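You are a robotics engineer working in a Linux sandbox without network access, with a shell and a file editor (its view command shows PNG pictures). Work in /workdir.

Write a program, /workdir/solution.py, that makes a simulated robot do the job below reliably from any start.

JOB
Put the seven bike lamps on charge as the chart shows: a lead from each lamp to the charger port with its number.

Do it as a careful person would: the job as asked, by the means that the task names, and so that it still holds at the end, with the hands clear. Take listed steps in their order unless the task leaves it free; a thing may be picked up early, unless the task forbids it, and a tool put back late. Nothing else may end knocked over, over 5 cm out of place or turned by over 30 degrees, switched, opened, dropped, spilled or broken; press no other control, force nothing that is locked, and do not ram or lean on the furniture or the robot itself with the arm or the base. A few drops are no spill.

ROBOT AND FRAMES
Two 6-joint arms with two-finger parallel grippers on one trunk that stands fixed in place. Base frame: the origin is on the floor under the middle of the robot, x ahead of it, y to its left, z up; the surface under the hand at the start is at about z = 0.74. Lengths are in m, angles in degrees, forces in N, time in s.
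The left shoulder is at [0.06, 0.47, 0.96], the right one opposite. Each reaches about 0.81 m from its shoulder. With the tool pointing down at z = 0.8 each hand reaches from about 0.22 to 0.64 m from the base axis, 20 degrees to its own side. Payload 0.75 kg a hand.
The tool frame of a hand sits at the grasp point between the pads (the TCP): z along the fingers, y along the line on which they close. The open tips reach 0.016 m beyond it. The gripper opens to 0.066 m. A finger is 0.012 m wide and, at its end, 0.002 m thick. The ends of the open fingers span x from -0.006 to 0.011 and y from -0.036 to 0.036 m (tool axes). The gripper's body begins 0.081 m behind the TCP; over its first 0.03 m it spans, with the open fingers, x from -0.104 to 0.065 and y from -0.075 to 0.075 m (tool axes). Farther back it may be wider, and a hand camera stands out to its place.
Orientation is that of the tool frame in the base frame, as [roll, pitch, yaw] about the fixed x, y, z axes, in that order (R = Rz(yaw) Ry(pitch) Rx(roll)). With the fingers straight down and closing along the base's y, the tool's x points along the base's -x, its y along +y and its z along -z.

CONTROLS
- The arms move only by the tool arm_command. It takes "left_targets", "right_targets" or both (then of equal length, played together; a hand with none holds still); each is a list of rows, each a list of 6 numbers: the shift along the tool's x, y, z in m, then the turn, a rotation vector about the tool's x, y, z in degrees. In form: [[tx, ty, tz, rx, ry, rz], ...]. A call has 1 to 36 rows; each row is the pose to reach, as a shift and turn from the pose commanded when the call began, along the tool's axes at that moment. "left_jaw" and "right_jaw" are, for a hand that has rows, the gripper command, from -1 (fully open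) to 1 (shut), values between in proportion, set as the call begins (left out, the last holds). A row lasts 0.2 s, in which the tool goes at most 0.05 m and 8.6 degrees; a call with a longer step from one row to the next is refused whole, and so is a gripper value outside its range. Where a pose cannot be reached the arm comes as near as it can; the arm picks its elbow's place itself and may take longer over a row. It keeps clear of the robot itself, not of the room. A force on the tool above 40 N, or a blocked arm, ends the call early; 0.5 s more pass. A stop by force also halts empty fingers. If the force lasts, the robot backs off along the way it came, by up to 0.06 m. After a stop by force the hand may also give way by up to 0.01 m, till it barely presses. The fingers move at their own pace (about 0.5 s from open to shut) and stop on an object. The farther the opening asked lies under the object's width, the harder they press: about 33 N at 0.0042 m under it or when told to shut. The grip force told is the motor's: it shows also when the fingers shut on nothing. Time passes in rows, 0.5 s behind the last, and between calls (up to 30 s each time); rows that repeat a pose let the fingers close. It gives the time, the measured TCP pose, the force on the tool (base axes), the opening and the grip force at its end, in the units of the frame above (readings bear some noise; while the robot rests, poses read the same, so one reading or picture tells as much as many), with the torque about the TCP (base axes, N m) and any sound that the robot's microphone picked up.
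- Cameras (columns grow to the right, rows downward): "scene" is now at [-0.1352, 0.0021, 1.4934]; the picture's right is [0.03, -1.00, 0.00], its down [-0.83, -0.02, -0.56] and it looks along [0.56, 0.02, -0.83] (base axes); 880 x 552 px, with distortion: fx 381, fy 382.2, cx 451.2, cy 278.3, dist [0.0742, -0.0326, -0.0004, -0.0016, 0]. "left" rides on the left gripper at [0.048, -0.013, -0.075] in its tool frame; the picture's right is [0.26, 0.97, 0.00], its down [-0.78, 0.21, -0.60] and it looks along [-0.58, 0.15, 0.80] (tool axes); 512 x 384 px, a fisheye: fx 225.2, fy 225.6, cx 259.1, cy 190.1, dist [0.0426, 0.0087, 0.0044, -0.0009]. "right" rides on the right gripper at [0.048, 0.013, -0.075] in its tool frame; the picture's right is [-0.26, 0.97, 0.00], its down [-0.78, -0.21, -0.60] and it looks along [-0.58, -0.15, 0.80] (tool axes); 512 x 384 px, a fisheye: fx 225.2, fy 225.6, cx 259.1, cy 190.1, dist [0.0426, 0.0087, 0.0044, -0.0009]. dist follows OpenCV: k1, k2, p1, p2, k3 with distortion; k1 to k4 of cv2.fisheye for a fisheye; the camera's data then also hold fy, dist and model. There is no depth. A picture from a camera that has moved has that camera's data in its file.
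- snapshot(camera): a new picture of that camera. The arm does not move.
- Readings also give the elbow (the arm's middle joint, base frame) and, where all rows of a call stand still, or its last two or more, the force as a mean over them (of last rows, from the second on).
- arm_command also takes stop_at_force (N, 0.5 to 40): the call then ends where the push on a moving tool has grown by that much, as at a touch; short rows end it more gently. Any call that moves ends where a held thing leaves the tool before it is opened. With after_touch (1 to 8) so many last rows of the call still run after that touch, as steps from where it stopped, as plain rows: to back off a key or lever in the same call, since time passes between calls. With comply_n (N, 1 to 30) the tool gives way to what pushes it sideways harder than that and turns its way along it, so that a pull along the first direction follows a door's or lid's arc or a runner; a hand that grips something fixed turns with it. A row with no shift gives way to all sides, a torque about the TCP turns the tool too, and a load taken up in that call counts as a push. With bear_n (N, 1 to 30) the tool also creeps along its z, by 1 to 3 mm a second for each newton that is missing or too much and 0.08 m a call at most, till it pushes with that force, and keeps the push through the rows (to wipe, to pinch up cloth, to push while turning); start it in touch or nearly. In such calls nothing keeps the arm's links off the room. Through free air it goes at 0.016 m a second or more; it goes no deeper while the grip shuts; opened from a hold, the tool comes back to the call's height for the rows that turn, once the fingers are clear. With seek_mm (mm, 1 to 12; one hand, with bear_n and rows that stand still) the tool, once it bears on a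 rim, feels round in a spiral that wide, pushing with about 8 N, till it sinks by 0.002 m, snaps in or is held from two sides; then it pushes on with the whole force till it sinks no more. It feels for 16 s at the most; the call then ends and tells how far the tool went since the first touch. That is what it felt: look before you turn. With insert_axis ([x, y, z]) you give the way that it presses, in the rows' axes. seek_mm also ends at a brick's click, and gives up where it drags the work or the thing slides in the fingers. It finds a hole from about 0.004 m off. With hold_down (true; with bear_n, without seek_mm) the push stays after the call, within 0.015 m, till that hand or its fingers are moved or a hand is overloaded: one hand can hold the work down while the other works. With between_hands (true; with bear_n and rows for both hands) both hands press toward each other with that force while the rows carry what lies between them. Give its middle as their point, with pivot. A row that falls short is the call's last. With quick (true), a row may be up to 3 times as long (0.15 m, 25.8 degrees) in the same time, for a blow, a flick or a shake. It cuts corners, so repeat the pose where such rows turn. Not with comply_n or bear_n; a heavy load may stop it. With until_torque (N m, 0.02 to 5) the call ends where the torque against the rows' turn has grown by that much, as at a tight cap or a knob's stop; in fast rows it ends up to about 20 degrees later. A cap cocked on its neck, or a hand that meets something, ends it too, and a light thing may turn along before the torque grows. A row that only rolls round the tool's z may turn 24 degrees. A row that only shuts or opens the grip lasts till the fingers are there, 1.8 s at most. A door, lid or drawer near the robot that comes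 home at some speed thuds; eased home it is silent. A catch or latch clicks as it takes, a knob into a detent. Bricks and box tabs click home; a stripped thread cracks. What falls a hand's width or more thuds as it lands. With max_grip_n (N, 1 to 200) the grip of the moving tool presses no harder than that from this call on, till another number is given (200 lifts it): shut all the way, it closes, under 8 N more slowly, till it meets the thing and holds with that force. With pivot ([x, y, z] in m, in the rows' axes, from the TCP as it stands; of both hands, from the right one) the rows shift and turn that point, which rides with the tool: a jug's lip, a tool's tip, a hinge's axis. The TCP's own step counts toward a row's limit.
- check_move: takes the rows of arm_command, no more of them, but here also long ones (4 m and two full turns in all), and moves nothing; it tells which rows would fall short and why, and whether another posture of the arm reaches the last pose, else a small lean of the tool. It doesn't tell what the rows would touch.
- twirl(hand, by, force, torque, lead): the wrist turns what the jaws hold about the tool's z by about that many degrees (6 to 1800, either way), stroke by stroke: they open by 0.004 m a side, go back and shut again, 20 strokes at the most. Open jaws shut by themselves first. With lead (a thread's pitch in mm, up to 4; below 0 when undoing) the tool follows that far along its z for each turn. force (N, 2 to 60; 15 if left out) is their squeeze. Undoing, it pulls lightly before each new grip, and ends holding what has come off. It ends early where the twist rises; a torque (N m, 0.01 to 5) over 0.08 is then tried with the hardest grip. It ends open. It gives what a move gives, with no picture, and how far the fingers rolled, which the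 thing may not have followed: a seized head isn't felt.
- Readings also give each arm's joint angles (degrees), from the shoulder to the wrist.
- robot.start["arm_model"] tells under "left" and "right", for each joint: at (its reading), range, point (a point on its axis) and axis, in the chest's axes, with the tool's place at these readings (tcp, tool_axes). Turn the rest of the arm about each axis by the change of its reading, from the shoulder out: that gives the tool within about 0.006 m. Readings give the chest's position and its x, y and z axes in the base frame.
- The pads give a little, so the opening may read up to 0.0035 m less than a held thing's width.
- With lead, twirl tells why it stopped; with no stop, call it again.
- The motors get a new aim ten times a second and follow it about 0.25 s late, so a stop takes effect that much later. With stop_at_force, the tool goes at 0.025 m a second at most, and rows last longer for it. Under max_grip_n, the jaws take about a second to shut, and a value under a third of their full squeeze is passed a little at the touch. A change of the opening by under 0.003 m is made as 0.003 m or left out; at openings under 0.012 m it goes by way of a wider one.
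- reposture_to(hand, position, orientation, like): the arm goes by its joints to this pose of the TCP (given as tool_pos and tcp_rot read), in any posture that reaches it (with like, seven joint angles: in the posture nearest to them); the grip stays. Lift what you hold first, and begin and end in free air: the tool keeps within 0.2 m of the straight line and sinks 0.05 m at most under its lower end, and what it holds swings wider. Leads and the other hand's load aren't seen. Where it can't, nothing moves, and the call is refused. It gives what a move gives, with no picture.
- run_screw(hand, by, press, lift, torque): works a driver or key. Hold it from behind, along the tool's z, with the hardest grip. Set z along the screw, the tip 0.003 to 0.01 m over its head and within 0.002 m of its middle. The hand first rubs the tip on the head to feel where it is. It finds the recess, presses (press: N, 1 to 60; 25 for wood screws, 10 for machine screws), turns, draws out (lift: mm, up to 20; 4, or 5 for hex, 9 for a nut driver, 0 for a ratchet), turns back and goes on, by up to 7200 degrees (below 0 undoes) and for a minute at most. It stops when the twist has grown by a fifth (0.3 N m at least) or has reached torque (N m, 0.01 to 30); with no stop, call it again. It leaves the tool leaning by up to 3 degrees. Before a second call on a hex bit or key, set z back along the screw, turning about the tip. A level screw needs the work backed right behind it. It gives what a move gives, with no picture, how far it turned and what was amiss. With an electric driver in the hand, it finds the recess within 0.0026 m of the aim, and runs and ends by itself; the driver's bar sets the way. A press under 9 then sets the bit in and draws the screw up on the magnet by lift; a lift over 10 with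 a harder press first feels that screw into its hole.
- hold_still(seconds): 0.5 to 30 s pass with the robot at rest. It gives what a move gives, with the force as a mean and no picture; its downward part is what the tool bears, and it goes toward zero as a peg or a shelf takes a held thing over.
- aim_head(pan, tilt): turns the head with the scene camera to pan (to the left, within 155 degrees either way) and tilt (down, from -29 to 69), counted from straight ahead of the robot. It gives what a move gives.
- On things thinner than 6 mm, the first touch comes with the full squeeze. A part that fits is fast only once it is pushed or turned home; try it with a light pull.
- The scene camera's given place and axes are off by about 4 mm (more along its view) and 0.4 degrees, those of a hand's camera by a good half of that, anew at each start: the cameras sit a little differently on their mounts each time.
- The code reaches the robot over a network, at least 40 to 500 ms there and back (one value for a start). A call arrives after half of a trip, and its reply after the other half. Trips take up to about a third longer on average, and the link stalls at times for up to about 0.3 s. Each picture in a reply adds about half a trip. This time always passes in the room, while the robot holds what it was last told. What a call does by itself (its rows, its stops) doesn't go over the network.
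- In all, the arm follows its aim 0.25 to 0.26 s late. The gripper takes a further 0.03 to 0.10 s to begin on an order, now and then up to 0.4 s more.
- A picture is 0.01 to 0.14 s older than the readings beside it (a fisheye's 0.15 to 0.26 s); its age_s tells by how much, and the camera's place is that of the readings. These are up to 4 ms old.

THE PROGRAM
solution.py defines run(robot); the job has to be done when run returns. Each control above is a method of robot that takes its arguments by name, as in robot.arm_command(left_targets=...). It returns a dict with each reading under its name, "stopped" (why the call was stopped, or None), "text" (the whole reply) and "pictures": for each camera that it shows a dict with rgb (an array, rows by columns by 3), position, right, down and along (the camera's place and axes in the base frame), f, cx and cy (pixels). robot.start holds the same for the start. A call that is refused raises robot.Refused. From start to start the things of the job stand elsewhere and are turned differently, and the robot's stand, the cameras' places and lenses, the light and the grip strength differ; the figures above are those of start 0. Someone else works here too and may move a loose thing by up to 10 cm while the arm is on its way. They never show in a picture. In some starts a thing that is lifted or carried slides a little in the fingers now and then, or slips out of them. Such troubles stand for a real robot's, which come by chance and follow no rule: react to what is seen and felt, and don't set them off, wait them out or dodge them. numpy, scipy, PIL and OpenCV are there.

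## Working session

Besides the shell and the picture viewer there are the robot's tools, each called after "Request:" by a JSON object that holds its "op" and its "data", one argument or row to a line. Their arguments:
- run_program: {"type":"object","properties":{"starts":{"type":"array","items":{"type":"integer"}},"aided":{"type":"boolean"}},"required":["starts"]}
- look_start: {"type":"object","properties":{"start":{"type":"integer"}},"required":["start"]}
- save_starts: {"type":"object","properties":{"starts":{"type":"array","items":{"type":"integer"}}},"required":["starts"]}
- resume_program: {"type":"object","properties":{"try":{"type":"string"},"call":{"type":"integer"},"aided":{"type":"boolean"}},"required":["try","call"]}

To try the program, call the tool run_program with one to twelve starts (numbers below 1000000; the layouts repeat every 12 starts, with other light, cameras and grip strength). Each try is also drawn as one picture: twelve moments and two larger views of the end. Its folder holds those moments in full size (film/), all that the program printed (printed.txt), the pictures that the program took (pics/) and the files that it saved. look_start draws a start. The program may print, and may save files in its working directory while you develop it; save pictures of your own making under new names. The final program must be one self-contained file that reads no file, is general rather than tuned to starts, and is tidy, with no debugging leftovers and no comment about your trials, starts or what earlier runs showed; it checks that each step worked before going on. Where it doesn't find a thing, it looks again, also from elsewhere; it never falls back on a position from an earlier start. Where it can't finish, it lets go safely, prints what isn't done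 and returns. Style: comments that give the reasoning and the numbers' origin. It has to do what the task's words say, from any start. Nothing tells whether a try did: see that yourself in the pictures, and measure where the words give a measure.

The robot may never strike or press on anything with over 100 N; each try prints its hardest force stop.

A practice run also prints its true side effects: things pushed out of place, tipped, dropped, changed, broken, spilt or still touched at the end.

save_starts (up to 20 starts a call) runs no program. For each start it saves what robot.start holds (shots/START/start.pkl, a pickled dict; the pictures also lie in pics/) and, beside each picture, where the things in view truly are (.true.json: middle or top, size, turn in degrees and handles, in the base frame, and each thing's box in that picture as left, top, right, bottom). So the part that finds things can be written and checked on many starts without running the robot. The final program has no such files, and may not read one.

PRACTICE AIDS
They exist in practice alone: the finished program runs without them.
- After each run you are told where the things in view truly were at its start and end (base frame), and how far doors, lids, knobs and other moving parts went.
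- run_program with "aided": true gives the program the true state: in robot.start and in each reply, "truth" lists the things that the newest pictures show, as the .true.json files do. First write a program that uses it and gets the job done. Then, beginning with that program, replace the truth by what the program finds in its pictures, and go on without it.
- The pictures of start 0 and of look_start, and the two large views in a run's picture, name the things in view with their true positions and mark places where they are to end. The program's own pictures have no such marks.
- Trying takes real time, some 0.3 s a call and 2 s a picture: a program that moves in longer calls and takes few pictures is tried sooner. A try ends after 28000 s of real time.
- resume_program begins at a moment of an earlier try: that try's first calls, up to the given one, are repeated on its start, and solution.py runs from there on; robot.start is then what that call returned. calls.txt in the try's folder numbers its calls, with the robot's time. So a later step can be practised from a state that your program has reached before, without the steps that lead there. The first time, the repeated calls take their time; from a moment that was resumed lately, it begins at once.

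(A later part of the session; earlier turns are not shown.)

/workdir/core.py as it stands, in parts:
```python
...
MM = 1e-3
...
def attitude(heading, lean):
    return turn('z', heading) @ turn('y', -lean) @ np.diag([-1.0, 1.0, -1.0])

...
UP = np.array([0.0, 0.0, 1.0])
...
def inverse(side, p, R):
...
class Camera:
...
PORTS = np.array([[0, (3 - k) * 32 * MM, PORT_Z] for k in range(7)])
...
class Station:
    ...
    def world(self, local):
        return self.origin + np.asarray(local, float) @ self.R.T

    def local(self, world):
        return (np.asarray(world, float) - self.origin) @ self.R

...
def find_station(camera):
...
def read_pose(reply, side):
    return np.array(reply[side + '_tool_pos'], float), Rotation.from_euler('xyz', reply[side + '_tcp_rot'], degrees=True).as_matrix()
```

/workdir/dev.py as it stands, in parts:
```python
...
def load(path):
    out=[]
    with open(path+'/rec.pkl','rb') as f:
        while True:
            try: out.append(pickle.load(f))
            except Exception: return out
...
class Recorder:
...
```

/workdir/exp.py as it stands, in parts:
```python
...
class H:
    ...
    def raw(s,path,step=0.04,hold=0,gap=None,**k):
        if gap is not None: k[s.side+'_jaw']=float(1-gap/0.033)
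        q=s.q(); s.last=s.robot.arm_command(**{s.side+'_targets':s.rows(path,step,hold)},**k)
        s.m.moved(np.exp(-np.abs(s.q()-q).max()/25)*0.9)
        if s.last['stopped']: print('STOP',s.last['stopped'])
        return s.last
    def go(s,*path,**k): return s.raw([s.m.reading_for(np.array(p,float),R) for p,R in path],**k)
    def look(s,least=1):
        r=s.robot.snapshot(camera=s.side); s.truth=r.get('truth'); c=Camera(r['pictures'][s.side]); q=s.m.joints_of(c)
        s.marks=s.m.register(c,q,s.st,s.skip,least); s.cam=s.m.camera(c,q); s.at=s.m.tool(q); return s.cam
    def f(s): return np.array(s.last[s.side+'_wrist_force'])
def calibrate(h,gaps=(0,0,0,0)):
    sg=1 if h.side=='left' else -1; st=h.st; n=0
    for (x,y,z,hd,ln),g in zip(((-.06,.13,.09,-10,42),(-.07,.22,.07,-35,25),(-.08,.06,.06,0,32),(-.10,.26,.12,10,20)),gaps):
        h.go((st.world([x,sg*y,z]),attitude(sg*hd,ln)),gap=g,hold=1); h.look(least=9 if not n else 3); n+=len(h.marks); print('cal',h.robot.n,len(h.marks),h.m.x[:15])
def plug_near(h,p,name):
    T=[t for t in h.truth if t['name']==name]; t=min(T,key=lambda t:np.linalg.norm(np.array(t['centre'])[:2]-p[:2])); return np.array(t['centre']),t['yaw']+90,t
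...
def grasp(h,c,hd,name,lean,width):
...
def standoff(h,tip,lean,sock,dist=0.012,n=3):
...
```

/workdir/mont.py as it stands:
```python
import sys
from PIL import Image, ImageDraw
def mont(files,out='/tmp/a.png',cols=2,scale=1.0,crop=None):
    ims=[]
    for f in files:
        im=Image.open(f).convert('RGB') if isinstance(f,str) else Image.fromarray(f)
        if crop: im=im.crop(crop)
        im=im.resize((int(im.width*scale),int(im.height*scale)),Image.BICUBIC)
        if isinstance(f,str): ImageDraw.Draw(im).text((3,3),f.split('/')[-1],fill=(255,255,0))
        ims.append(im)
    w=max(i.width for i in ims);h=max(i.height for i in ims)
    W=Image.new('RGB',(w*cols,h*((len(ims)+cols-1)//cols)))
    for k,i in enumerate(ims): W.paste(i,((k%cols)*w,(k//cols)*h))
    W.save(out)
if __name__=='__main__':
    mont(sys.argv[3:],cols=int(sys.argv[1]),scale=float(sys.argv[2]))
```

```bash
cd /workdir; cat > solution.py <<'EOF'
import sys; sys.path.insert(0,'/workdir')
from exp import *; import dev
def run(robot):
    robot=dev.Recorder(robot,replay='/workdir/runs/006_start14',upto=23)
    st,_=find_station(Camera(robot.start['pictures']['scene']))
    L,Rr=H(robot,'left',st),H(robot,'right',st)
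    Rr.go(([0.33,-0.35,0.95],attitude(0,0)))
    calibrate(L,(0,0.02,0.04,0.066))
    T=robot.start['truth']
    wide=[t for t in T if t['name']=='wide flat plug'][1]; rnd=[t for t in T if t['name']=='round plug'][1]
    tip,ln=grasp(L,np.array(wide['centre']),wide['yaw']+90,'wide flat plug',18,0.018); print(ln)
    goal,R=standoff(L,tip,ln,PORTS[1]); d=st.inward
    def rep(tag):
        L.look(); print(tag,robot.n,st.local(L.at[0]+L.at[1]@tip)*1000-PORTS[1]*1000,L.f(),plug_near(L,st.world(PORTS[1]),'wide flat plug')[2])
    goal=goal+np.array([0,0.002,0])
    L.go((goal+d*0.004,R),hold=1); rep('near')
    ax=[float(v) for v in L.cmd[1].T@d]
    r=L.raw([L.cmd],hold=2,bear_n=15,seek_mm=5,insert_axis=ax); print(r['text']); rep('seek')
    r=L.raw([L.cmd],hold=2); print(r['text']); rep('still')
EOF
```

```text
(no output)
```

Request:
{"op": "resume_program", "data": {
  "try": "006_start14",
  "call": 23,
  "aided": true
}}

```text
start 14: the program ran to its end; ended at 51 s after 6 calls; force stops 0; side effects: lamp lead1 a is still touched; picture: runs/007_start14/film.png
truly, at the start (base frame, m): black charging lead middle [0.346, 0.333, 0.742]; wide flat plug middle [0.454, 0.383, 0.745], turned -75.0 degrees; round plug middle [0.464, 0.343, 0.746], turned -75.0 degrees; black charging lead middle [0.333, 0.117, 0.742]; wide flat plug middle [0.451, 0.129, 0.745], turned -94.0 degrees; round plug middle [0.448, 0.087, 0.746], turned -94.0 degrees; black charging lead middle [0.329, -0.007, 0.742]; wide flat plug middle [0.436, 0.046, 0.745], turned -74.0 degrees; round plug middle [0.447, 0.005, 0.746], turned -74.0 degrees; black charging lead middle [0.353, -0.225, 0.743]; wide flat plug middle [0.446, -0.151, 0.745], turned -61.0 degrees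; round plug middle [0.467, -0.187, 0.746], turned -61.0 degrees; white charging lead middle [0.317, 0.247, 0.742]; wide flat plug middle [0.435, 0.239, 0.745], turned -104.0 degrees; small flat plug middle [0.424, 0.198, 0.744], turned -104.0 degrees; white charging lead middle [0.353, -0.089, 0.742]
truly, at the end (base frame, m): black charging lead middle [0.346, 0.333, 0.742]; wide flat plug middle [0.454, 0.383, 0.745], turned -75.0 degrees; round plug middle [0.464, 0.343, 0.746], turned -75.0 degrees; black charging lead middle [0.406, 0.033, 0.805]; wide flat plug middle [0.512, 0.061, 0.773], turned -90.0 degrees; round plug middle [0.476, 0.079, 0.746], turned -62.0 degrees; black charging lead middle [0.329, -0.007, 0.742]; wide flat plug middle [0.436, 0.046, 0.745], turned -74.0 degrees; round plug middle [0.447, 0.005, 0.746], turned -74.0 degrees; black charging lead middle [0.353, -0.225, 0.743]; wide flat plug middle [0.446, -0.151, 0.745], turned -61.0 degrees; round plug middle [0.467, -0.187, 0.746], turned -61.0 degrees; white charging lead middle [0.317, 0.247, 0.742]; wide flat plug middle [0.435, 0.239, 0.745], turned -104.0 degrees; small flat plug middle [0.424, 0.198, 0.744], turned -104.0 degrees; white charging lead middle [0.353, -0.089, 0.742]
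8, 0.01, 0.045], 'yaw': -91.0, 'tilt': 90, 'foot_top_z': [0.762, 0.772]}
STOP stopped in row 3 (left hand): it sank and bears again, or is held from two sides; the commanded pose is now the measured one
time: 48.8
left_tool_pos: [0.5106, 0.0577, 0.7958]
left_tcp_rot: [177.4, 10.3, -179.0]
left_wrist_force: [-5.9, 6.3, 0.9]
left_mean force: [-13.89, 4.5, 1.85]
left_torque: [-0.03, -0.04, -0.03]
left_finger_gap: 0.0168
left_grip_force: 33.1
left_joint angles: [45.5, 64.0, 0.0, 34.8, -9.5, 76.2, 48.5]
left_elbow: [0.267, 0.2589, 1.0381]
right_tool_pos: [0.3318, -0.3484, 0.9512]
right_tcp_rot: [179.6, -0.3, 179.9]
right_wrist_force: [1.5, 1.0, 1.2]
right_mean force: [0.72, 0.33, -0.2]
right_torque: [-0.02, 0.09, -0.01]
right_finger_gap: 0.066
right_grip_force: 0.0
right_joint angles: [23.8, -7.3, 0.0, 119.7, 0.5, 67.8, 23.6]
right_elbow: [0.0792, -0.462, 1.2649]
left joints allow a turn about the tool's z of: [220.0, -120.0]
the left tool went since the first touch: [0.0283, -0.0071, 0.0173]
chest position: [0.0, -0.0, 0.9601]
chest axes: [[1.0, 0.0, 0.0], [0.0, 1.0, 0.0], [0.0, 0.0, 1.0]]
head pan, tilt: [1.9, 45.9]
stopped in row 3 (left hand): it sank and bears again, or is held from two sides; the commanded pose is now the measured one
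seek 27 [ 18.7 -10.6  10.2] [-5.9  6.3  0.9] {'name': 'wide flat plug', 'centre': [0.512, 0.061, 0.773], 'size': [0.018, 0.01, 0.045], 'yaw': -90.0, 'tilt': 15, 'foot_top_z': [0.749, 0.796]}
time: 50.5
left_tool_pos: [0.5107, 0.0575, 0.7962]
left_tcp_rot: [177.4, 10.3, -179.0]
left_wrist_force: [-5.6, 6.0, 0.7]
left_mean force: [-6.54, 6.34, 0.41]
left_torque: [-0.04, -0.07, 0.0]
left_finger_gap: 0.0168
left_grip_force: 32.9
left_joint angles: [45.5, 64.1, 0.0, 34.6, -9.5, 76.4, 48.5]
left_elbow: [0.267, 0.2589, 1.0381]
right_tool_pos: [0.3316, -0.3485, 0.9511]
right_tcp_rot: [179.6, -0.3, 179.9]
right_wrist_force: [1.0, 0.8, 1.2]
right_mean force: [0.94, 0.51, 0.57]
right_torque: [-0.07, 0.1, -0.04]
right_finger_gap: 0.066
right_grip_force: 0.0
right_joint angles: [23.8, -7.3, 0.0, 119.7, 0.5, 67.8, 23.6]
right_elbow: [0.0792, -0.462, 1.2649]
left joints allow a turn about the tool's z of: [220.0, -120.0]
chest position: [-0.0001, -0.0, 0.9601]
chest axes: [[1.0, 0.0, 0.0], [0.0, 1.0, 0.0], [0.0, 0.0, 1.0]]
head pan, tilt: [1.9, 45.9]
still 29 [ 18.8 -10.9  11. ] [-5.6  6.   0.7] {'name': 'wide flat plug', 'centre': [0.512, 0.061, 0.773], 'size': [0.018, 0.01, 0.045], 'yaw': -90.0, 'tilt': 15, 'foot_top_z': [0.749, 0.796]}
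```

```bash
cd /workdir; head -30 runs/007_start14/printed.txt | cut -c1-250; ls runs/007_start14/pics; python mont.py 2 1.5 runs/007_start14/pics/*left.png
```

```text
cal 3 18 [ 1.2  0.9 -0.4 -0.5  0.1  1.3 -0.8 -0.3  0.9 -0.   0.1  0.   4.5 -1.8 -0. ]
cal 5 0 [ 1.2  0.9 -0.4 -0.5  0.1  1.3 -0.8 -0.3  0.9 -0.   0.1  0.   4.5 -1.8 -0. ]
cal 7 7 [ 1.2  0.9 -0.6 -1.5  0.2  2.3 -0.6 -0.2  1.   0.   0.   0.   4.8 -1.4 -0.1]
cal 9 9 [ 1.2  0.5 -0.3 -2.   0.3  2.7 -0.9 -0.5  2.1  0.1  0.   0.   5.2 -1.8 -0.2]
hover 11 [-1.6  1.8  3.5] [np.int64(0), np.int64(14)]
down 13 [-0.4  0.1 -1.2] [-3.1  2.5  1.3] [np.int64(14), np.int64(0), np.int64(7)]
shut 15 [ 0.6 -0.8 -1.2] 0.0168 33.5 {'name': 'wide flat plug', 'centre': [0.452, 0.128, 0.745], 'size': [0.018, 0.01, 0.045], 'yaw': -95.0, 'tilt': 90, 'foot_top_z': [0.74, 0.75]} [np.int64(19), np.int64(5), np.int64(6), np.int64(7)]
tip [-24.8  -0.5  18.4] [-95.   -1.7  31.1]
lift 17 {'name': 'wide flat plug', 'centre': [0.448, 0.133, 0.786], 'size': [0.018, 0.01, 0.045], 'yaw': -95.0, 'tilt': 89, 'foot_top_z': [0.78, 0.791]}
18.14197796350726
standoff 19 [-1.  1.  3.] [-0.1 -0.1  0. ] [np.int64(6), np.int64(5), np.int64(19), np.int64(15), np.int64(7), np.int64(8), np.int64(1)]
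standoff 21 [ 0.  -1.5 -0.6] [-0.2 -0.1 -0.1] [np.int64(19), np.int64(6), np.int64(5), np.int64(7), np.int64(8), np.int64(15)]
standoff 23 [-0.6 -0.7  0.3] [-0.1 -0.1 -0.2] [np.int64(8), np.int64(7), np.int64(6), np.int64(5), np.int64(15), np.int64(19)]
near 25 [-7.6  0.9  0.2] [-4.8  3.4  0.7] {'name': 'wide flat plug', 'centre': [0.497, 0.072, 0.767], 'size': [0.018, 0.01, 0.045], 'yaw': -91.0, 'tilt': 90, 'foot_top_z': [0.762, 0.772]}
STOP stopped in row 3 (left hand): it sank and bears again, or is held from two sides; the commanded pose is now the measured one
time: 48.8
left_tool_pos: [0.5106, 0.0577, 0.7958]
left_tcp_rot: [177.4, 10.3, -179.0]
left_wrist_force: [-5.9, 6.3, 0.9]
left_mean force: [-13.89, 4.5, 1.85]
left_torque: [-0.03, -0.04, -0.03]
left_finger_gap: 0.0168
left_grip_force: 33.1
left_joint angles: [45.5, 64.0, 0.0, 34.8, -9.5, 76.2, 48.5]
left_elbow: [0.267, 0.2589, 1.0381]
right_tool_pos: [0.3318, -0.3484, 0.9512]
right_tcp_rot: [179.6, -0.3, 179.9]
right_wrist_force: [1.5, 1.0, 1.2]
right_mean force: [0.72, 0.33, -0.2]
right_torque: [-0.02, 0.09, -0.01]
028_left.json
028_left.png
030_left.json
030_left.png
033_left.json
033_left.png
035_left.json
035_left.png
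```

View /workdir/runs/007_start14/film.png

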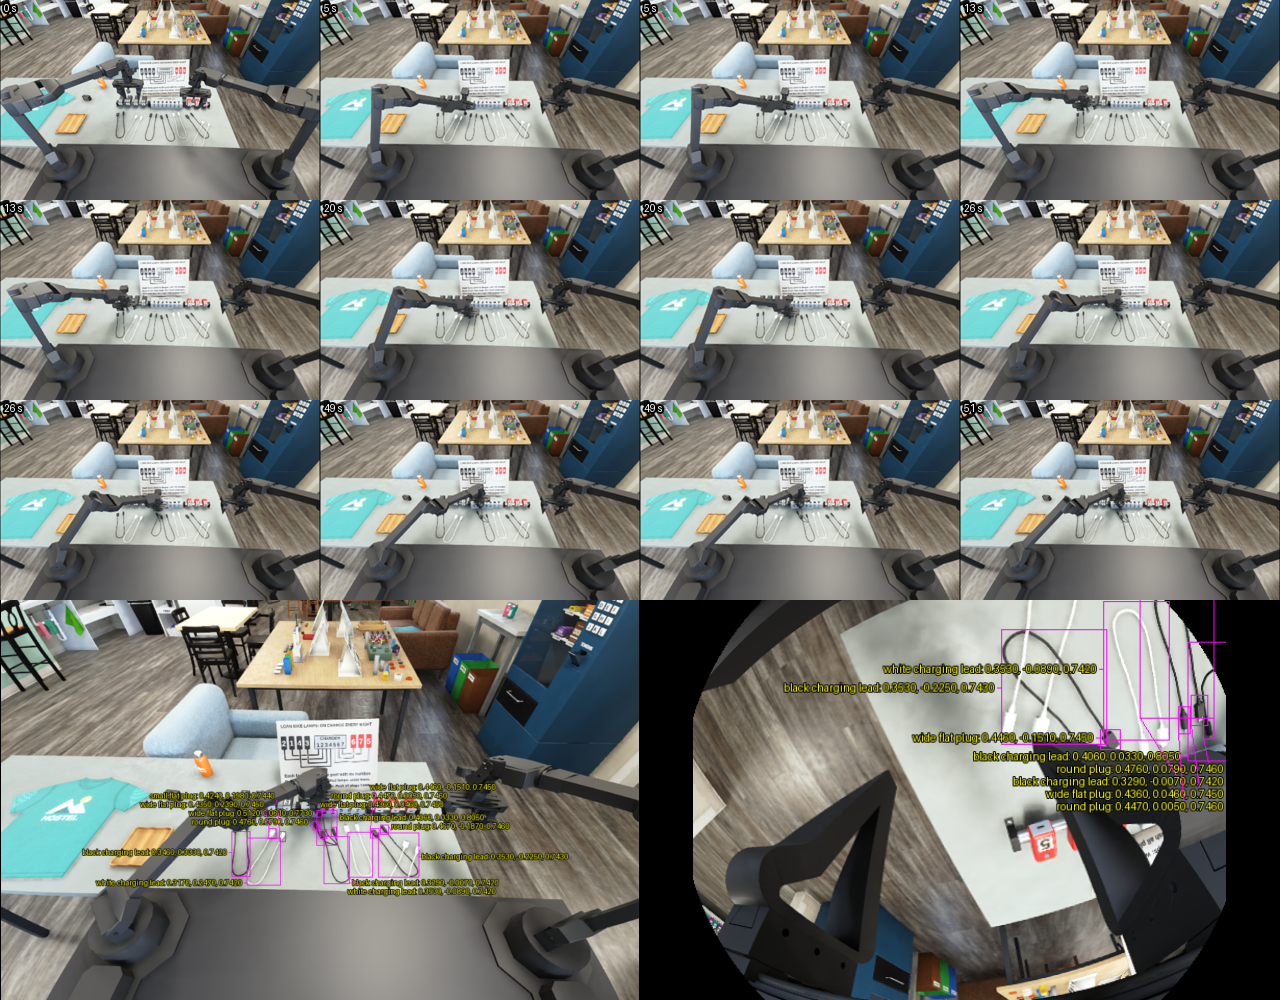

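```bash
cd /workdir; python - <<'EOF'
from PIL import Image
import numpy as np
from mont import mont
ims=[]
for n in ('028','030','033','035'):
    im=np.array(Image.open(f'runs/007_start14/pics/{n}_left.png').convert('RGB'))[::-1,::-1]
    im=(255*(im/255.)**0.6).astype(np.uint8)
    ims.append(im[60:300,130:370].copy())
mont(ims,cols=2,scale=2.5)
EOF
```

```text
(no output)
```

View /tmp/a.png

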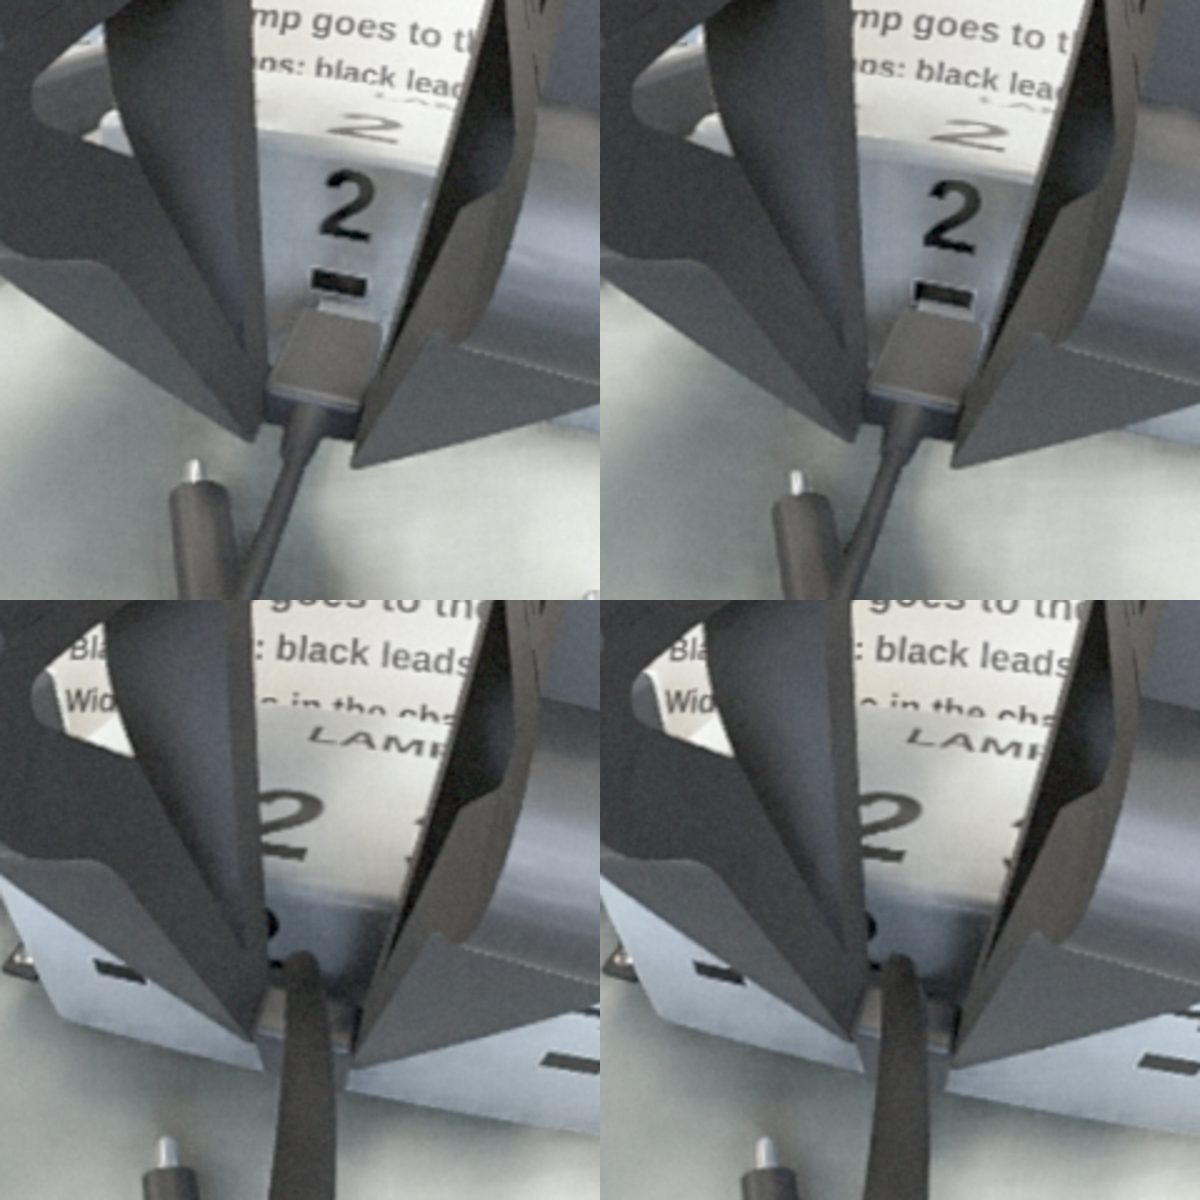

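```bash
cd /workdir; python - <<'EOF'
from PIL import Image
import numpy as np
from mont import mont
ims=[]
for f in ('007_start14/pics/028','007_start14/pics/030','006_start14/pics/025','006_start14/pics/027'):
    im=np.array(Image.open(f'runs/{f}_left.png').convert('RGB'))[::-1,::-1]
    im=(255*(im/255.)**0.6).astype(np.uint8)
    ims.append(im[150:230,225:305].copy())
mont(ims,cols=2,scale=7)
EOF
cat lib.py | sed -n 1,200p | grep -n "log" ; python - <<'EOF'
import pickle
L=pickle.load(open('/workdir/runs/005_start13/log.pkl','rb'))
m=[e for e in L if e['kind']=='move']
print(len(m)); print({k:(v if k!='r' else '...') for k,v in m[-1].items()})
EOF
```

```text
56:        s.r=robot; s.last=robot.start; s.log=[]; s.verbose=verbose
71:        s.log.append(dict(kind='move',cmd=dict(s.cmd),r=s.last,k=k,real=time.time()-t,hands=list(goals)))
74:        r=s.r.snapshot(camera=c); s.log.append(dict(kind='pic',cam=c,pic=r['pictures'][c],truth=r.get('truth'),r=s.last,tag=tag)); return Cam(r['pictures'][c])
75:    def save(s): pickle.dump(s.log,open('log.pkl','wb'))
55
{'kind': 'move', 'cmd': {'left': (array([0.47064295, 0.24695353, 0.8226879 ]), array([[-0.86702263,  0.03790403,  0.49682497],
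       [ 0.00602943,  0.99782748, -0.06560465],
       [-0.49823229, -0.05388514, -0.86536754]])), 'right': (array([ 0.46158484, -0.00746003,  0.8374705 ]), array([[-0.87829602,  0.00287076,  0.47810862],
       [ 0.0116965 ,  0.99981171,  0.01548345],
       [-0.47797415,  0.01919125, -0.87816423]]))}, 'r': '...', 'k': {}, 'real': 4.051214933395386, 'hands': ['left', 'right']}
```

View /tmp/a.png

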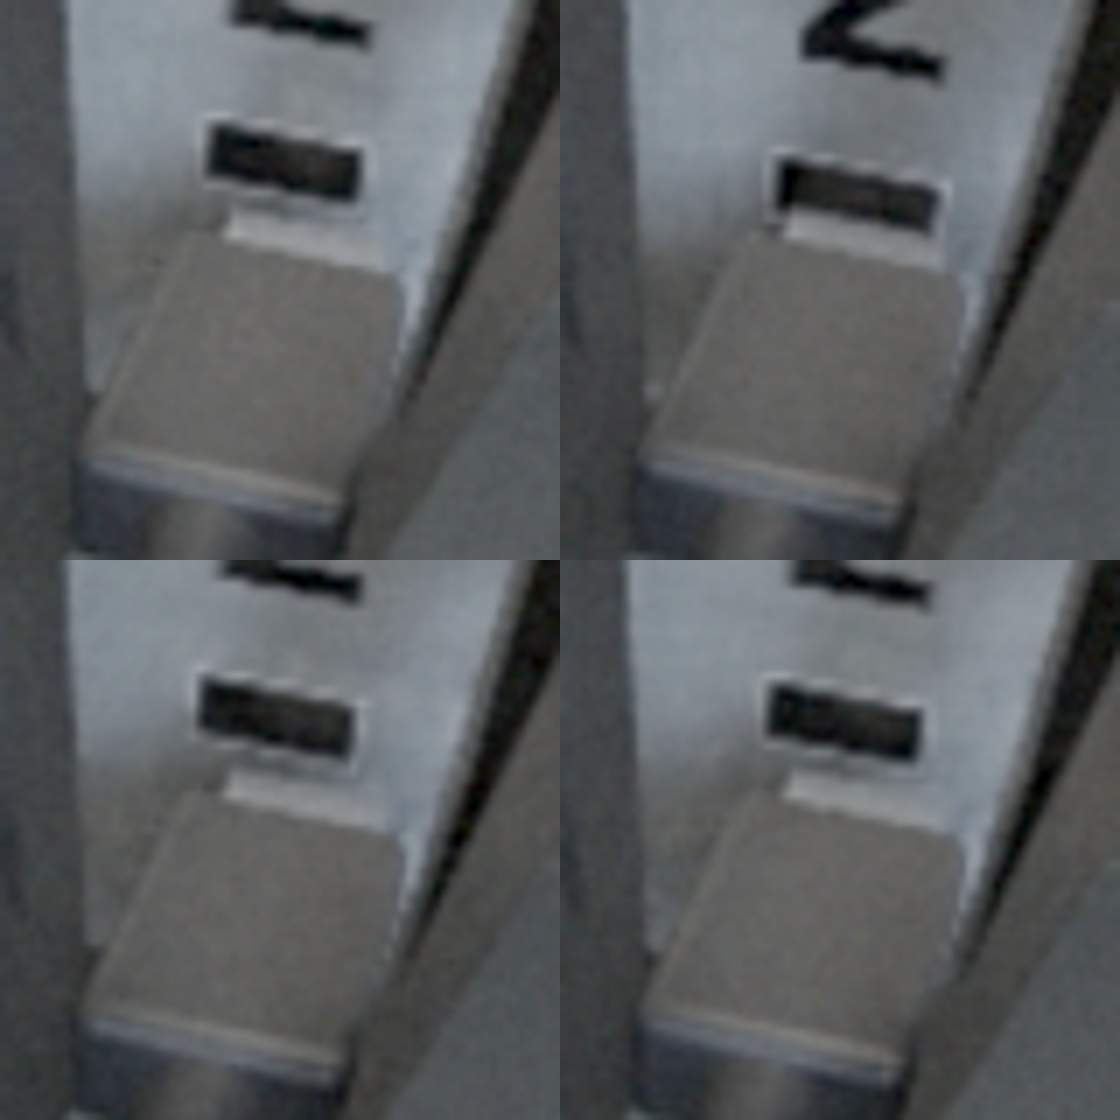

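```bash
cd /workdir; cat > t4.py <<'EOF'
from exp import *; import pickle
np.set_printoptions(precision=2,suppress=True,linewidth=200)
for run in ('005_start13',):
    L=pickle.load(open(f'runs/{run}/log.pkl','rb')); m=[e for e in L if e['kind']=='move']
    for side in ('left',):
        prev=None
        for e in m[-41:]:
            qc=inverse(side,*e['cmd'][side]); q=inverse(side,*read_pose(e['r'],side))
            if prev is not None: print('dcmd',qc-prev[0],'dq',q-prev[1],'err',qc-q)
            prev=qc,q
        print(q)
EOF
python t4.py
```

```text
dcmd [-0.37 -0.86 -0.43 -2.67  2.37  1.47] dq [-0.26 -0.61 -0.36 -2.18  2.34  1.21] err [-0.18 -0.81 -0.53  0.23  0.27 -0.36]
dcmd [ -3.7    1.82   0.04  10.97   2.74 -13.79] dq [ -3.72   0.42  -0.07  10.64   2.43 -13.89] err [-0.16  0.6  -0.43  0.56  0.58 -0.26]
dcmd [-0.41  0.36 -0.32  2.39  0.17 -3.28] dq [-0.45  0.42 -0.28  2.42  0.71 -3.06] err [-0.12  0.54 -0.46  0.53  0.04 -0.48]
dcmd [ 0.52 -1.19  0.58 -0.54  0.57  1.35] dq [ 0.28 -0.01 -0.02 -0.51  0.44  1.17] err [ 0.12 -0.64  0.14  0.5   0.17 -0.31]
dcmd [-1.15  0.32  0.81  6.53 -0.54 -6.69] dq [-0.88  0.04  0.57  6.59 -0.37 -6.82] err [-0.14 -0.37  0.38  0.43 -0.   -0.18]
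dcmd [0. 0. 0. 0. 0. 0.] dq [ 0.04 -0.03  0.05 -0.01 -0.08  0.13] err [-0.19 -0.34  0.33  0.45  0.08 -0.32]
dcmd [ 1.01  0.77 -1.47 -3.05 -0.54  3.35] dq [ 0.6  -0.03 -0.54 -2.05 -0.49  2.35] err [ 0.22  0.46 -0.6  -0.55  0.03  0.69]
dcmd [ 0.3   0.36 -0.71 -0.08 -0.07  1.26] dq [ 0.23  0.45 -0.88 -0.55  0.04  1.52] err [ 0.29  0.37 -0.43 -0.08 -0.07  0.43]
dcmd [  0.11  -0.73   6.61   7.46  -6.28 -12.28] dq [  0.47  -0.02   5.71   6.36  -6.24 -10.88] err [-0.08 -0.34  0.47  1.03 -0.11 -0.97]
dcmd [ 0.48 -0.31 -2.05 -3.66  1.69  5.22] dq [ 0.32 -0.01 -1.16 -3.61  1.59  5.34] err [ 0.08 -0.64 -0.42  0.98 -0.01 -1.09]
dcmd [-0.31  1.37 -3.19 -4.18  2.67  4.77] dq [-0.06  0.01 -2.96 -3.    2.53  3.44] err [-0.18  0.72 -0.65 -0.2   0.12  0.24]
dcmd [ 1.68  0.28 -1.59 -2.63  0.38  7.42] dq [ 1.43  0.51 -1.88 -3.15  0.58  7.77] err [ 0.08  0.49 -0.36  0.32 -0.09 -0.11]
dcmd [-0.4  -0.13 -1.24 -0.45  1.28 -0.93] dq [-0.17  0.09 -1.11 -0.19  0.83 -0.98] err [-0.15  0.27 -0.49  0.06  0.37 -0.06]
dcmd [-1.05 -0.29  1.42  5.43 -1.36 -7.98] dq [-0.9  -0.05  0.12  3.88 -0.61 -6.61] err [-0.3   0.03  0.81  1.61 -0.38 -1.44]
dcmd [0. 0. 0. 0. 0. 0.] dq [-0.01  0.    0.05  0.12  0.01 -0.05] err [-0.29  0.03  0.76  1.49 -0.39 -1.39]
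dcmd [-0.89  1.2  -3.42 -1.39  2.17  1.13] dq [-1.06  0.78 -2.31 -0.45  1.93  0.08] err [-0.12  0.46 -0.34  0.55 -0.15 -0.34]
dcmd [-0.19 -0.97  0.65  0.66 -0.   -0.58] dq [-0.01  0.01  0.09  0.45 -0.25 -0.09] err [-0.3  -0.53  0.22  0.76  0.1  -0.83]
dcmd [-0.73 -0.51 -0.96 -1.21  2.45  0.27] dq [-0.84 -0.29 -0.02 -0.26  2.14 -0.67] err [-0.19 -0.74 -0.72 -0.19  0.42  0.11]
dcmd [ 0.15  1.76 -1.2   1.18 -0.98  2.76] dq [ 0.01  0.47 -1.44  0.48 -0.43  2.81] err [-0.05  0.55 -0.48  0.52 -0.13  0.06]
dcmd [-0.21 -0.35  1.   -0.2   0.11 -1.15] dq [-0.    0.03 -0.06 -0.16 -0.06 -0.38] err [-0.26  0.17  0.58  0.47  0.03 -0.71]
dcmd [-0.96 -0.23  2.11  2.41 -1.16 -4.36] dq [-0.91  0.01  2.07  2.08 -0.93 -4.1 ] err [-0.31 -0.07  0.62  0.8  -0.19 -0.97]
dcmd [ 1.6   0.15 -0.31 -8.04 -1.39 12.7 ] dq [ 1.22 -0.03  0.07 -6.49 -1.66 10.94] err [ 0.07  0.11  0.24 -0.75  0.07  0.79]
dcmd [ 0.09  0.25 -0.26  1.34  0.46 -2.69] dq [ 0.11  0.03 -0.   -0.5   0.58 -0.69] err [ 0.04  0.33 -0.01  1.09 -0.05 -1.21]
dcmd [0. 0. 0. 0. 0. 0.] dq [-0.04  0.04 -0.06  0.1   0.12 -0.12] err [ 0.08  0.3   0.05  0.98 -0.17 -1.1 ]
dcmd [ 0.9   1.9  -2.48 -0.08  0.66 -0.73] dq [ 0.81  1.62 -1.7   0.89  0.26 -1.93] err [ 0.17  0.58 -0.73  0.01  0.23  0.1 ]
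dcmd [ 0.11  1.82 -0.98  3.   -0.73 -3.26] dq [ 0.21  1.79 -0.91  2.76 -0.52 -2.96] err [ 0.07  0.61 -0.8   0.26  0.02 -0.2 ]
dcmd [-0.3  -0.43  0.03 -1.3   0.81  0.48] dq [-0.02  0.02 -0.25 -1.41  0.53  0.61] err [-0.22  0.15 -0.52  0.37  0.3  -0.34]
dcmd [ 0.15 -1.65  2.39  1.54 -1.55 -1.93] dq [ 0.   -0.61  1.62  1.33 -1.13 -1.72] err [-0.07 -0.88  0.25  0.58 -0.12 -0.54]
dcmd [ -6.17  -0.02  -1.06  10.37   9.22 -14.65] dq [ -6.08  -0.16  -0.05  10.88   8.52 -15.1 ] err [-0.15 -0.73 -0.75  0.07  0.58 -0.09]
dcmd [ 1.71 -1.11  0.69 -3.11 -1.75  4.61] dq [ 1.48 -1.06 -0.09 -2.72 -0.92  4.23] err [ 0.08 -0.79  0.03 -0.32 -0.25  0.28]
dcmd [ 2.49 -0.72 -0.23 -4.19 -2.83  5.53] dq [ 2.54 -0.59  0.1  -4.6  -2.58  5.7 ] err [ 0.03 -0.92 -0.3   0.08 -0.5   0.11]
dcmd [-1.35  1.4   2.47  5.83 -3.63 -8.24] dq [-1.22  0.05  1.83  5.75 -4.07 -8.27] err [-0.1   0.44  0.34  0.17 -0.05  0.14]
dcmd [0. 0. 0. 0. 0. 0.] dq [-0.01  0.01  0.06  0.29 -0.12 -0.04] err [-0.1   0.43  0.29 -0.12  0.06  0.17]
dcmd [ 0.91 -0.28 -0.72 -3.96 -0.05  4.91] dq [ 0.67 -0.05 -0.06 -3.8  -0.22  4.62] err [ 0.14  0.2  -0.38 -0.29  0.24  0.46]
dcmd [ 0.53  0.93 -3.11 -2.35  2.17  3.55] dq [ 0.62  0.84 -3.12 -2.58  2.12  4.13] err [ 0.05  0.29 -0.37 -0.06  0.29 -0.12]
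dcmd [ -0.4    1.1    2.66  10.91  -5.13 -13.03] dq [ -0.21   1.07   1.55  10.3   -4.39 -12.61] err [-0.15  0.32  0.74  0.55 -0.45 -0.54]
dcmd [ 0.68 -0.79  0.39 -3.1   0.93  4.19] dq [ 0.55  0.02  0.67 -3.13  0.18  4.34] err [-0.02 -0.49  0.46  0.59  0.3  -0.69]
dcmd [ 1.73 -0.7  -0.09 -3.38 -1.98  4.96] dq [ 1.53 -0.04  0.08 -3.   -1.09  4.11] err [ 0.18 -1.16  0.29  0.2  -0.59  0.16]
dcmd [ 1.16 -2.08  3.73 -4.12 -4.95  5.82] dq [ 1.25 -2.25  3.35 -4.35 -5.37  6.44] err [ 0.09 -0.99  0.67  0.43 -0.17 -0.46]
dcmd [-0.5  -0.12 -0.66 -0.46  2.68 -0.43] dq [-0.34 -0.22 -0.05 -0.38  2.43 -0.82] err [-0.07 -0.89  0.06  0.35  0.08 -0.07]
[-33.93  23.34 114.28  39.72  20.23 -67.69]
```

```bash
cd /workdir; cat > solution.py <<'EOF'
import sys; sys.path.insert(0,'/workdir')
from exp import *; import dev
def run(robot):
    robot=dev.Recorder(robot,replay='/workdir/runs/006_start14',upto=23)
    st,_=find_station(Camera(robot.start['pictures']['scene']))
    L,Rr=H(robot,'left',st),H(robot,'right',st)
    Rr.go(([0.33,-0.35,0.95],attitude(0,0)))
    calibrate(L,(0,0.02,0.04,0.066))
    T=robot.start['truth']
    wide=[t for t in T if t['name']=='wide flat plug'][1]; rnd=[t for t in T if t['name']=='round plug'][1]
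    tip,ln=grasp(L,np.array(wide['centre']),wide['yaw']+90,'wide flat plug',18,0.018); print(ln)
    goal,R=standoff(L,tip,ln,PORTS[1]); d=st.inward
    def rep(tag):
        L.look(); t=plug_near(L,st.world(PORTS[1]),'wide flat plug')[2]; print(tag,robot.n,st.local(L.at[0]+L.at[1]@tip)*1000-PORTS[1]*1000,L.f(),t['centre'],t['yaw'],t['tilt'],L.last['text'].count('ound'))
    Rr.go((st.world([-0.04,-0.14,0.10]),attitude(80,30)),(st.world([-0.04,-0.11,0.05]),attitude(80,35)))
    for dz in (0,2,4,6,-2):
        g=goal+np.array([0,0.0018,dz*MM])
        L.go((g-d*0.02+UP*0.012,R),(g,R),(g+d*0.006,R),hold=1,step=0.015); rep('touch %d'%dz); robot.snapshot(camera='right')
        L.go((g+d*0.012+np.array([0,0.003,0.002]),R),hold=1); rep('push %d'%dz)
        L.go((g-d*0.01+UP*0.005,R),hold=1)
EOF
```

```text
(no output)
```

Request:
{"op": "resume_program", "data": {
  "try": "006_start14",
  "call": 23,
  "aided": true
}}

```text
start 14: the program ran to its end; ended at 59 s after 31 calls; force stops 0; side effects: lamp lead1 a is still touched; lamp lead1 b is still touched; lamp charger is still touched; picture: runs/008_start14/film.png
truly, at the start (base frame, m): black charging lead middle [0.346, 0.333, 0.742]; wide flat plug middle [0.454, 0.383, 0.745], turned -75.0 degrees; round plug middle [0.464, 0.343, 0.746], turned -75.0 degrees; black charging lead middle [0.333, 0.117, 0.742]; wide flat plug middle [0.451, 0.129, 0.745], turned -94.0 degrees; round plug middle [0.448, 0.087, 0.746], turned -94.0 degrees; black charging lead middle [0.329, -0.007, 0.742]; wide flat plug middle [0.436, 0.046, 0.745], turned -74.0 degrees; round plug middle [0.447, 0.005, 0.746], turned -74.0 degrees; black charging lead middle [0.353, -0.225, 0.743]; wide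 flat plug middle [0.446, -0.151, 0.745], turned -61.0 degrees; round plug middle [0.467, -0.187, 0.746], turned -61.0 degrees; white charging lead middle [0.317, 0.247, 0.742]; wide flat plug middle [0.435, 0.239, 0.745], turned -104.0 degrees; small flat plug middle [0.424, 0.198, 0.744], turned -104.0 degrees; white charging lead middle [0.353, -0.089, 0.742]
truly, at the end (base frame, m): black charging lead middle [0.346, 0.333, 0.742]; wide flat plug middle [0.454, 0.383, 0.745], turned -75.0 degrees; round plug middle [0.464, 0.343, 0.746], turned -75.0 degrees; black charging lead middle [0.363, 0.059, 0.744]; wide flat plug middle [0.484, 0.079, 0.758], turned -90.0 degrees; round plug middle [0.463, 0.083, 0.746], turned -57.0 degrees; black charging lead middle [0.329, -0.007, 0.742]; wide flat plug middle [0.436, 0.046, 0.745], turned -74.0 degrees; round plug middle [0.447, 0.005, 0.746], turned -74.0 degrees; black charging lead middle [0.353, -0.225, 0.743]; wide flat plug middle [0.446, -0.151, 0.745], turned -61.0 degrees; round plug middle [0.467, -0.187, 0.746], turned -61.0 degrees; white charging lead middle [0.317, 0.247, 0.742]; wide flat plug middle [0.435, 0.239, 0.745], turned -104.0 degrees; small flat plug middle [0.424, 0.198, 0.744], turned -104.0 degrees; white charging lead middle [0.353, -0.089, 0.742]
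cal 3 18 [ 1.2  0.9 -0.4 -0.5  0.1  1.3 -0.8 -0.3  0.9 -0.   0.1  0.   4.5 -1.8 -0. ]
cal 5 0 [ 1.2  0.9 -0.4 -0.5  0.1  1.3 -0.8 -0.3  0.9 -0.   0.1  0.   4.5 -1.8 -0. ]
cal 7 7 [ 1.2  0.9 -0.6 -1.5  0.2  2.3 -0.6 -0.2  1.   0.   0.   0.   4.8 -1.4 -0.1]
cal 9 9 [ 1.2  0.5 -0.3 -2.   0.3  2.7 -0.9 -0.5  2.1  0.1  0.   0.   5.2 -1.8 -0.2]
hover 11 [-1.6  1.8  3.5] [np.int64(0), np.int64(14)]
down 13 [-0.4  0.1 -1.2] [-3.1  2.5  1.3] [np.int64(14), np.int64(0), np.int64(7)]
shut 15 [ 0.6 -0.8 -1.2] 0.0168 33.5 {'name': 'wide flat plug', 'centre': [0.452, 0.128, 0.745], 'size': [0.018, 0.01, 0.045], 'yaw': -95.0, 'tilt': 90, 'foot_top_z': [0.74, 0.75]} [np.int64(19), np.int64(5), np.int64(6), np.int64(7)]
tip [-24.8  -0.5  18.4] [-95.   -1.7  31.1]
lift 17 {'name': 'wide flat plug', 'centre': [0.448, 0.133, 0.786], 'size': [0.018, 0.01, 0.045], 'yaw': -95.0, 'tilt': 89, 'foot_top_z': [0.78, 0.791]}
18.14197796350726
standoff 19 [-1.  1.  3.] [-0.1 -0.1  0. ] [np.int64(6), np.int64(5), np.int64(19), np.int64(15), np.int64(7), np.int64(8), np.int64(1)]
standoff 21 [ 0.  -1.5 -0.6] [-0.2 -0.1 -0.1] [np.int64(19), np.int64(6), np.int64(5), np.int64(7), np.int64(8), np.int64(15)]
standoff 23 [-0.6 -0.7  0.3] [-0.1 -0.1 -0.2] [np.int64(8), np.int64(7), np.int64(6), np.int64(5), np.int64(15), np.int64(19)]
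touch 0 26 [-7.   1.5  1.1] [-7.2  7.3  4.2] [0.498, 0.073, 0.768] -90.0 90 0
push 0 29 [-6.8  1.1  0.7] [-10.7   8.2   4.6] [0.498, 0.072, 0.768] -90.0 91 0
touch 2 32 [-6.9  1.2  1.6] [-7.9  7.   2.9] [0.498, 0.072, 0.769] -90.0 93 0
push 2 35 [-6.7  1.3  1.7] [-8.8  6.7  1.3] [0.498, 0.073, 0.769] -90.0 93 0
touch 4 38 [-6.5  2.   2.4] [-4.2  5.1  0.8] [0.498, 0.073, 0.77] -90.0 96 0
push 4 41 [-6.2  1.9  2.2] [-7.9  4.9  1.2] [0.498, 0.073, 0.77] -90.0 96 0
touch 6 44 [-7.   0.7  5.4] [-6.2  5.1  0.4] [0.498, 0.072, 0.773] -90.0 96 0
push 6 47 [-6.9 -0.5  5.6] [-8.7  6.2  1.3] [0.497, 0.071, 0.773] -90.0 95 0
touch -2 50 [-6.3  1.9 -1.5] [-6.9  6.5  4.4] [0.498, 0.073, 0.766] -90.0 96 0
push -2 53 [-6.2  1.7 -1.5] [-10.    7.1   3.6] [0.498, 0.073, 0.766] -90.0 96 0
```

```bash
cd /workdir; ls runs/008_start14/pics/*.png | tr '\n' ' '; python - <<'EOF'
from PIL import Image
import numpy as np, glob
from mont import mont
ims=[]
F=sorted(glob.glob('runs/008_start14/pics/*right.png'))
for f in F[:4]:
    im=np.array(Image.open(f).convert('RGB'))[::-1,::-1]
    im=(255*(im/255.)**0.6).astype(np.uint8)
    ims.append(im.copy())
mont(ims[:2],cols=2,scale=1.5)
EOF
```

```text
runs/008_start14/pics/029_left.png runs/008_start14/pics/033_left.png runs/008_start14/pics/034_right.png runs/008_start14/pics/036_left.png runs/008_start14/pics/040_left.png runs/008_start14/pics/041_right.png runs/008_start14/pics/043_left.png runs/008_start14/pics/047_left.png runs/008_start14/pics/048_right.png runs/008_start14/pics/050_left.png runs/008_start14/pics/054_left.png runs/008_start14/pics/055_right.png runs/008_start14/pics/057_left.png runs/008_start14/pics/061_left.png runs/008_start14/pics/062_right.png runs/008_start14/pics/064_left.png 
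```

View /tmp/a.png

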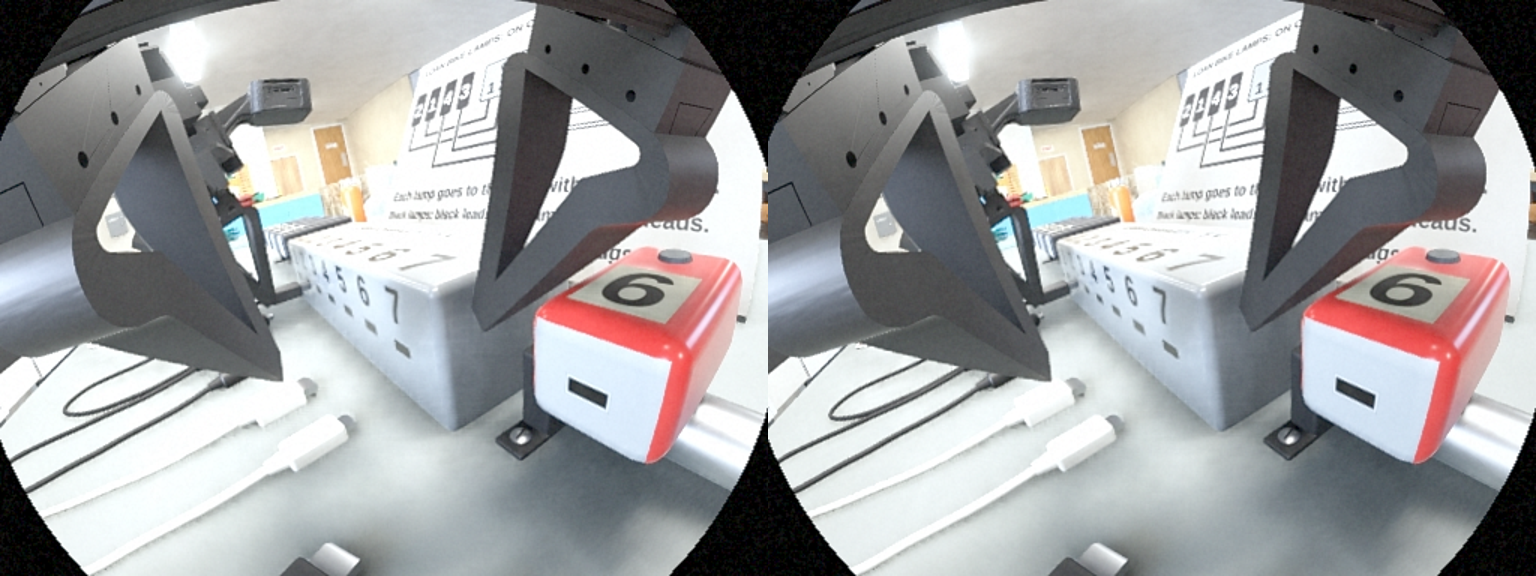

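```bash
cd /workdir; python - <<'EOF'
from PIL import Image
import numpy as np, glob
from mont import mont
ims=[]
for f in sorted(glob.glob('runs/008_start14/pics/*right.png')):
    im=np.array(Image.open(f).convert('RGB'))[::-1,::-1]
    ims.append(im[165:225,165:225].copy())
for n in ('036','043','050','057','064'):
    im=np.array(Image.open(f'runs/008_start14/pics/{n}_left.png').convert('RGB'))[::-1,::-1]
    im=(255*(im/255.)**0.6).astype(np.uint8)
    ims.append(im[160:220,240:300].copy())
mont(ims,cols=5,scale=5)
EOF
```

```text
(no output)
```

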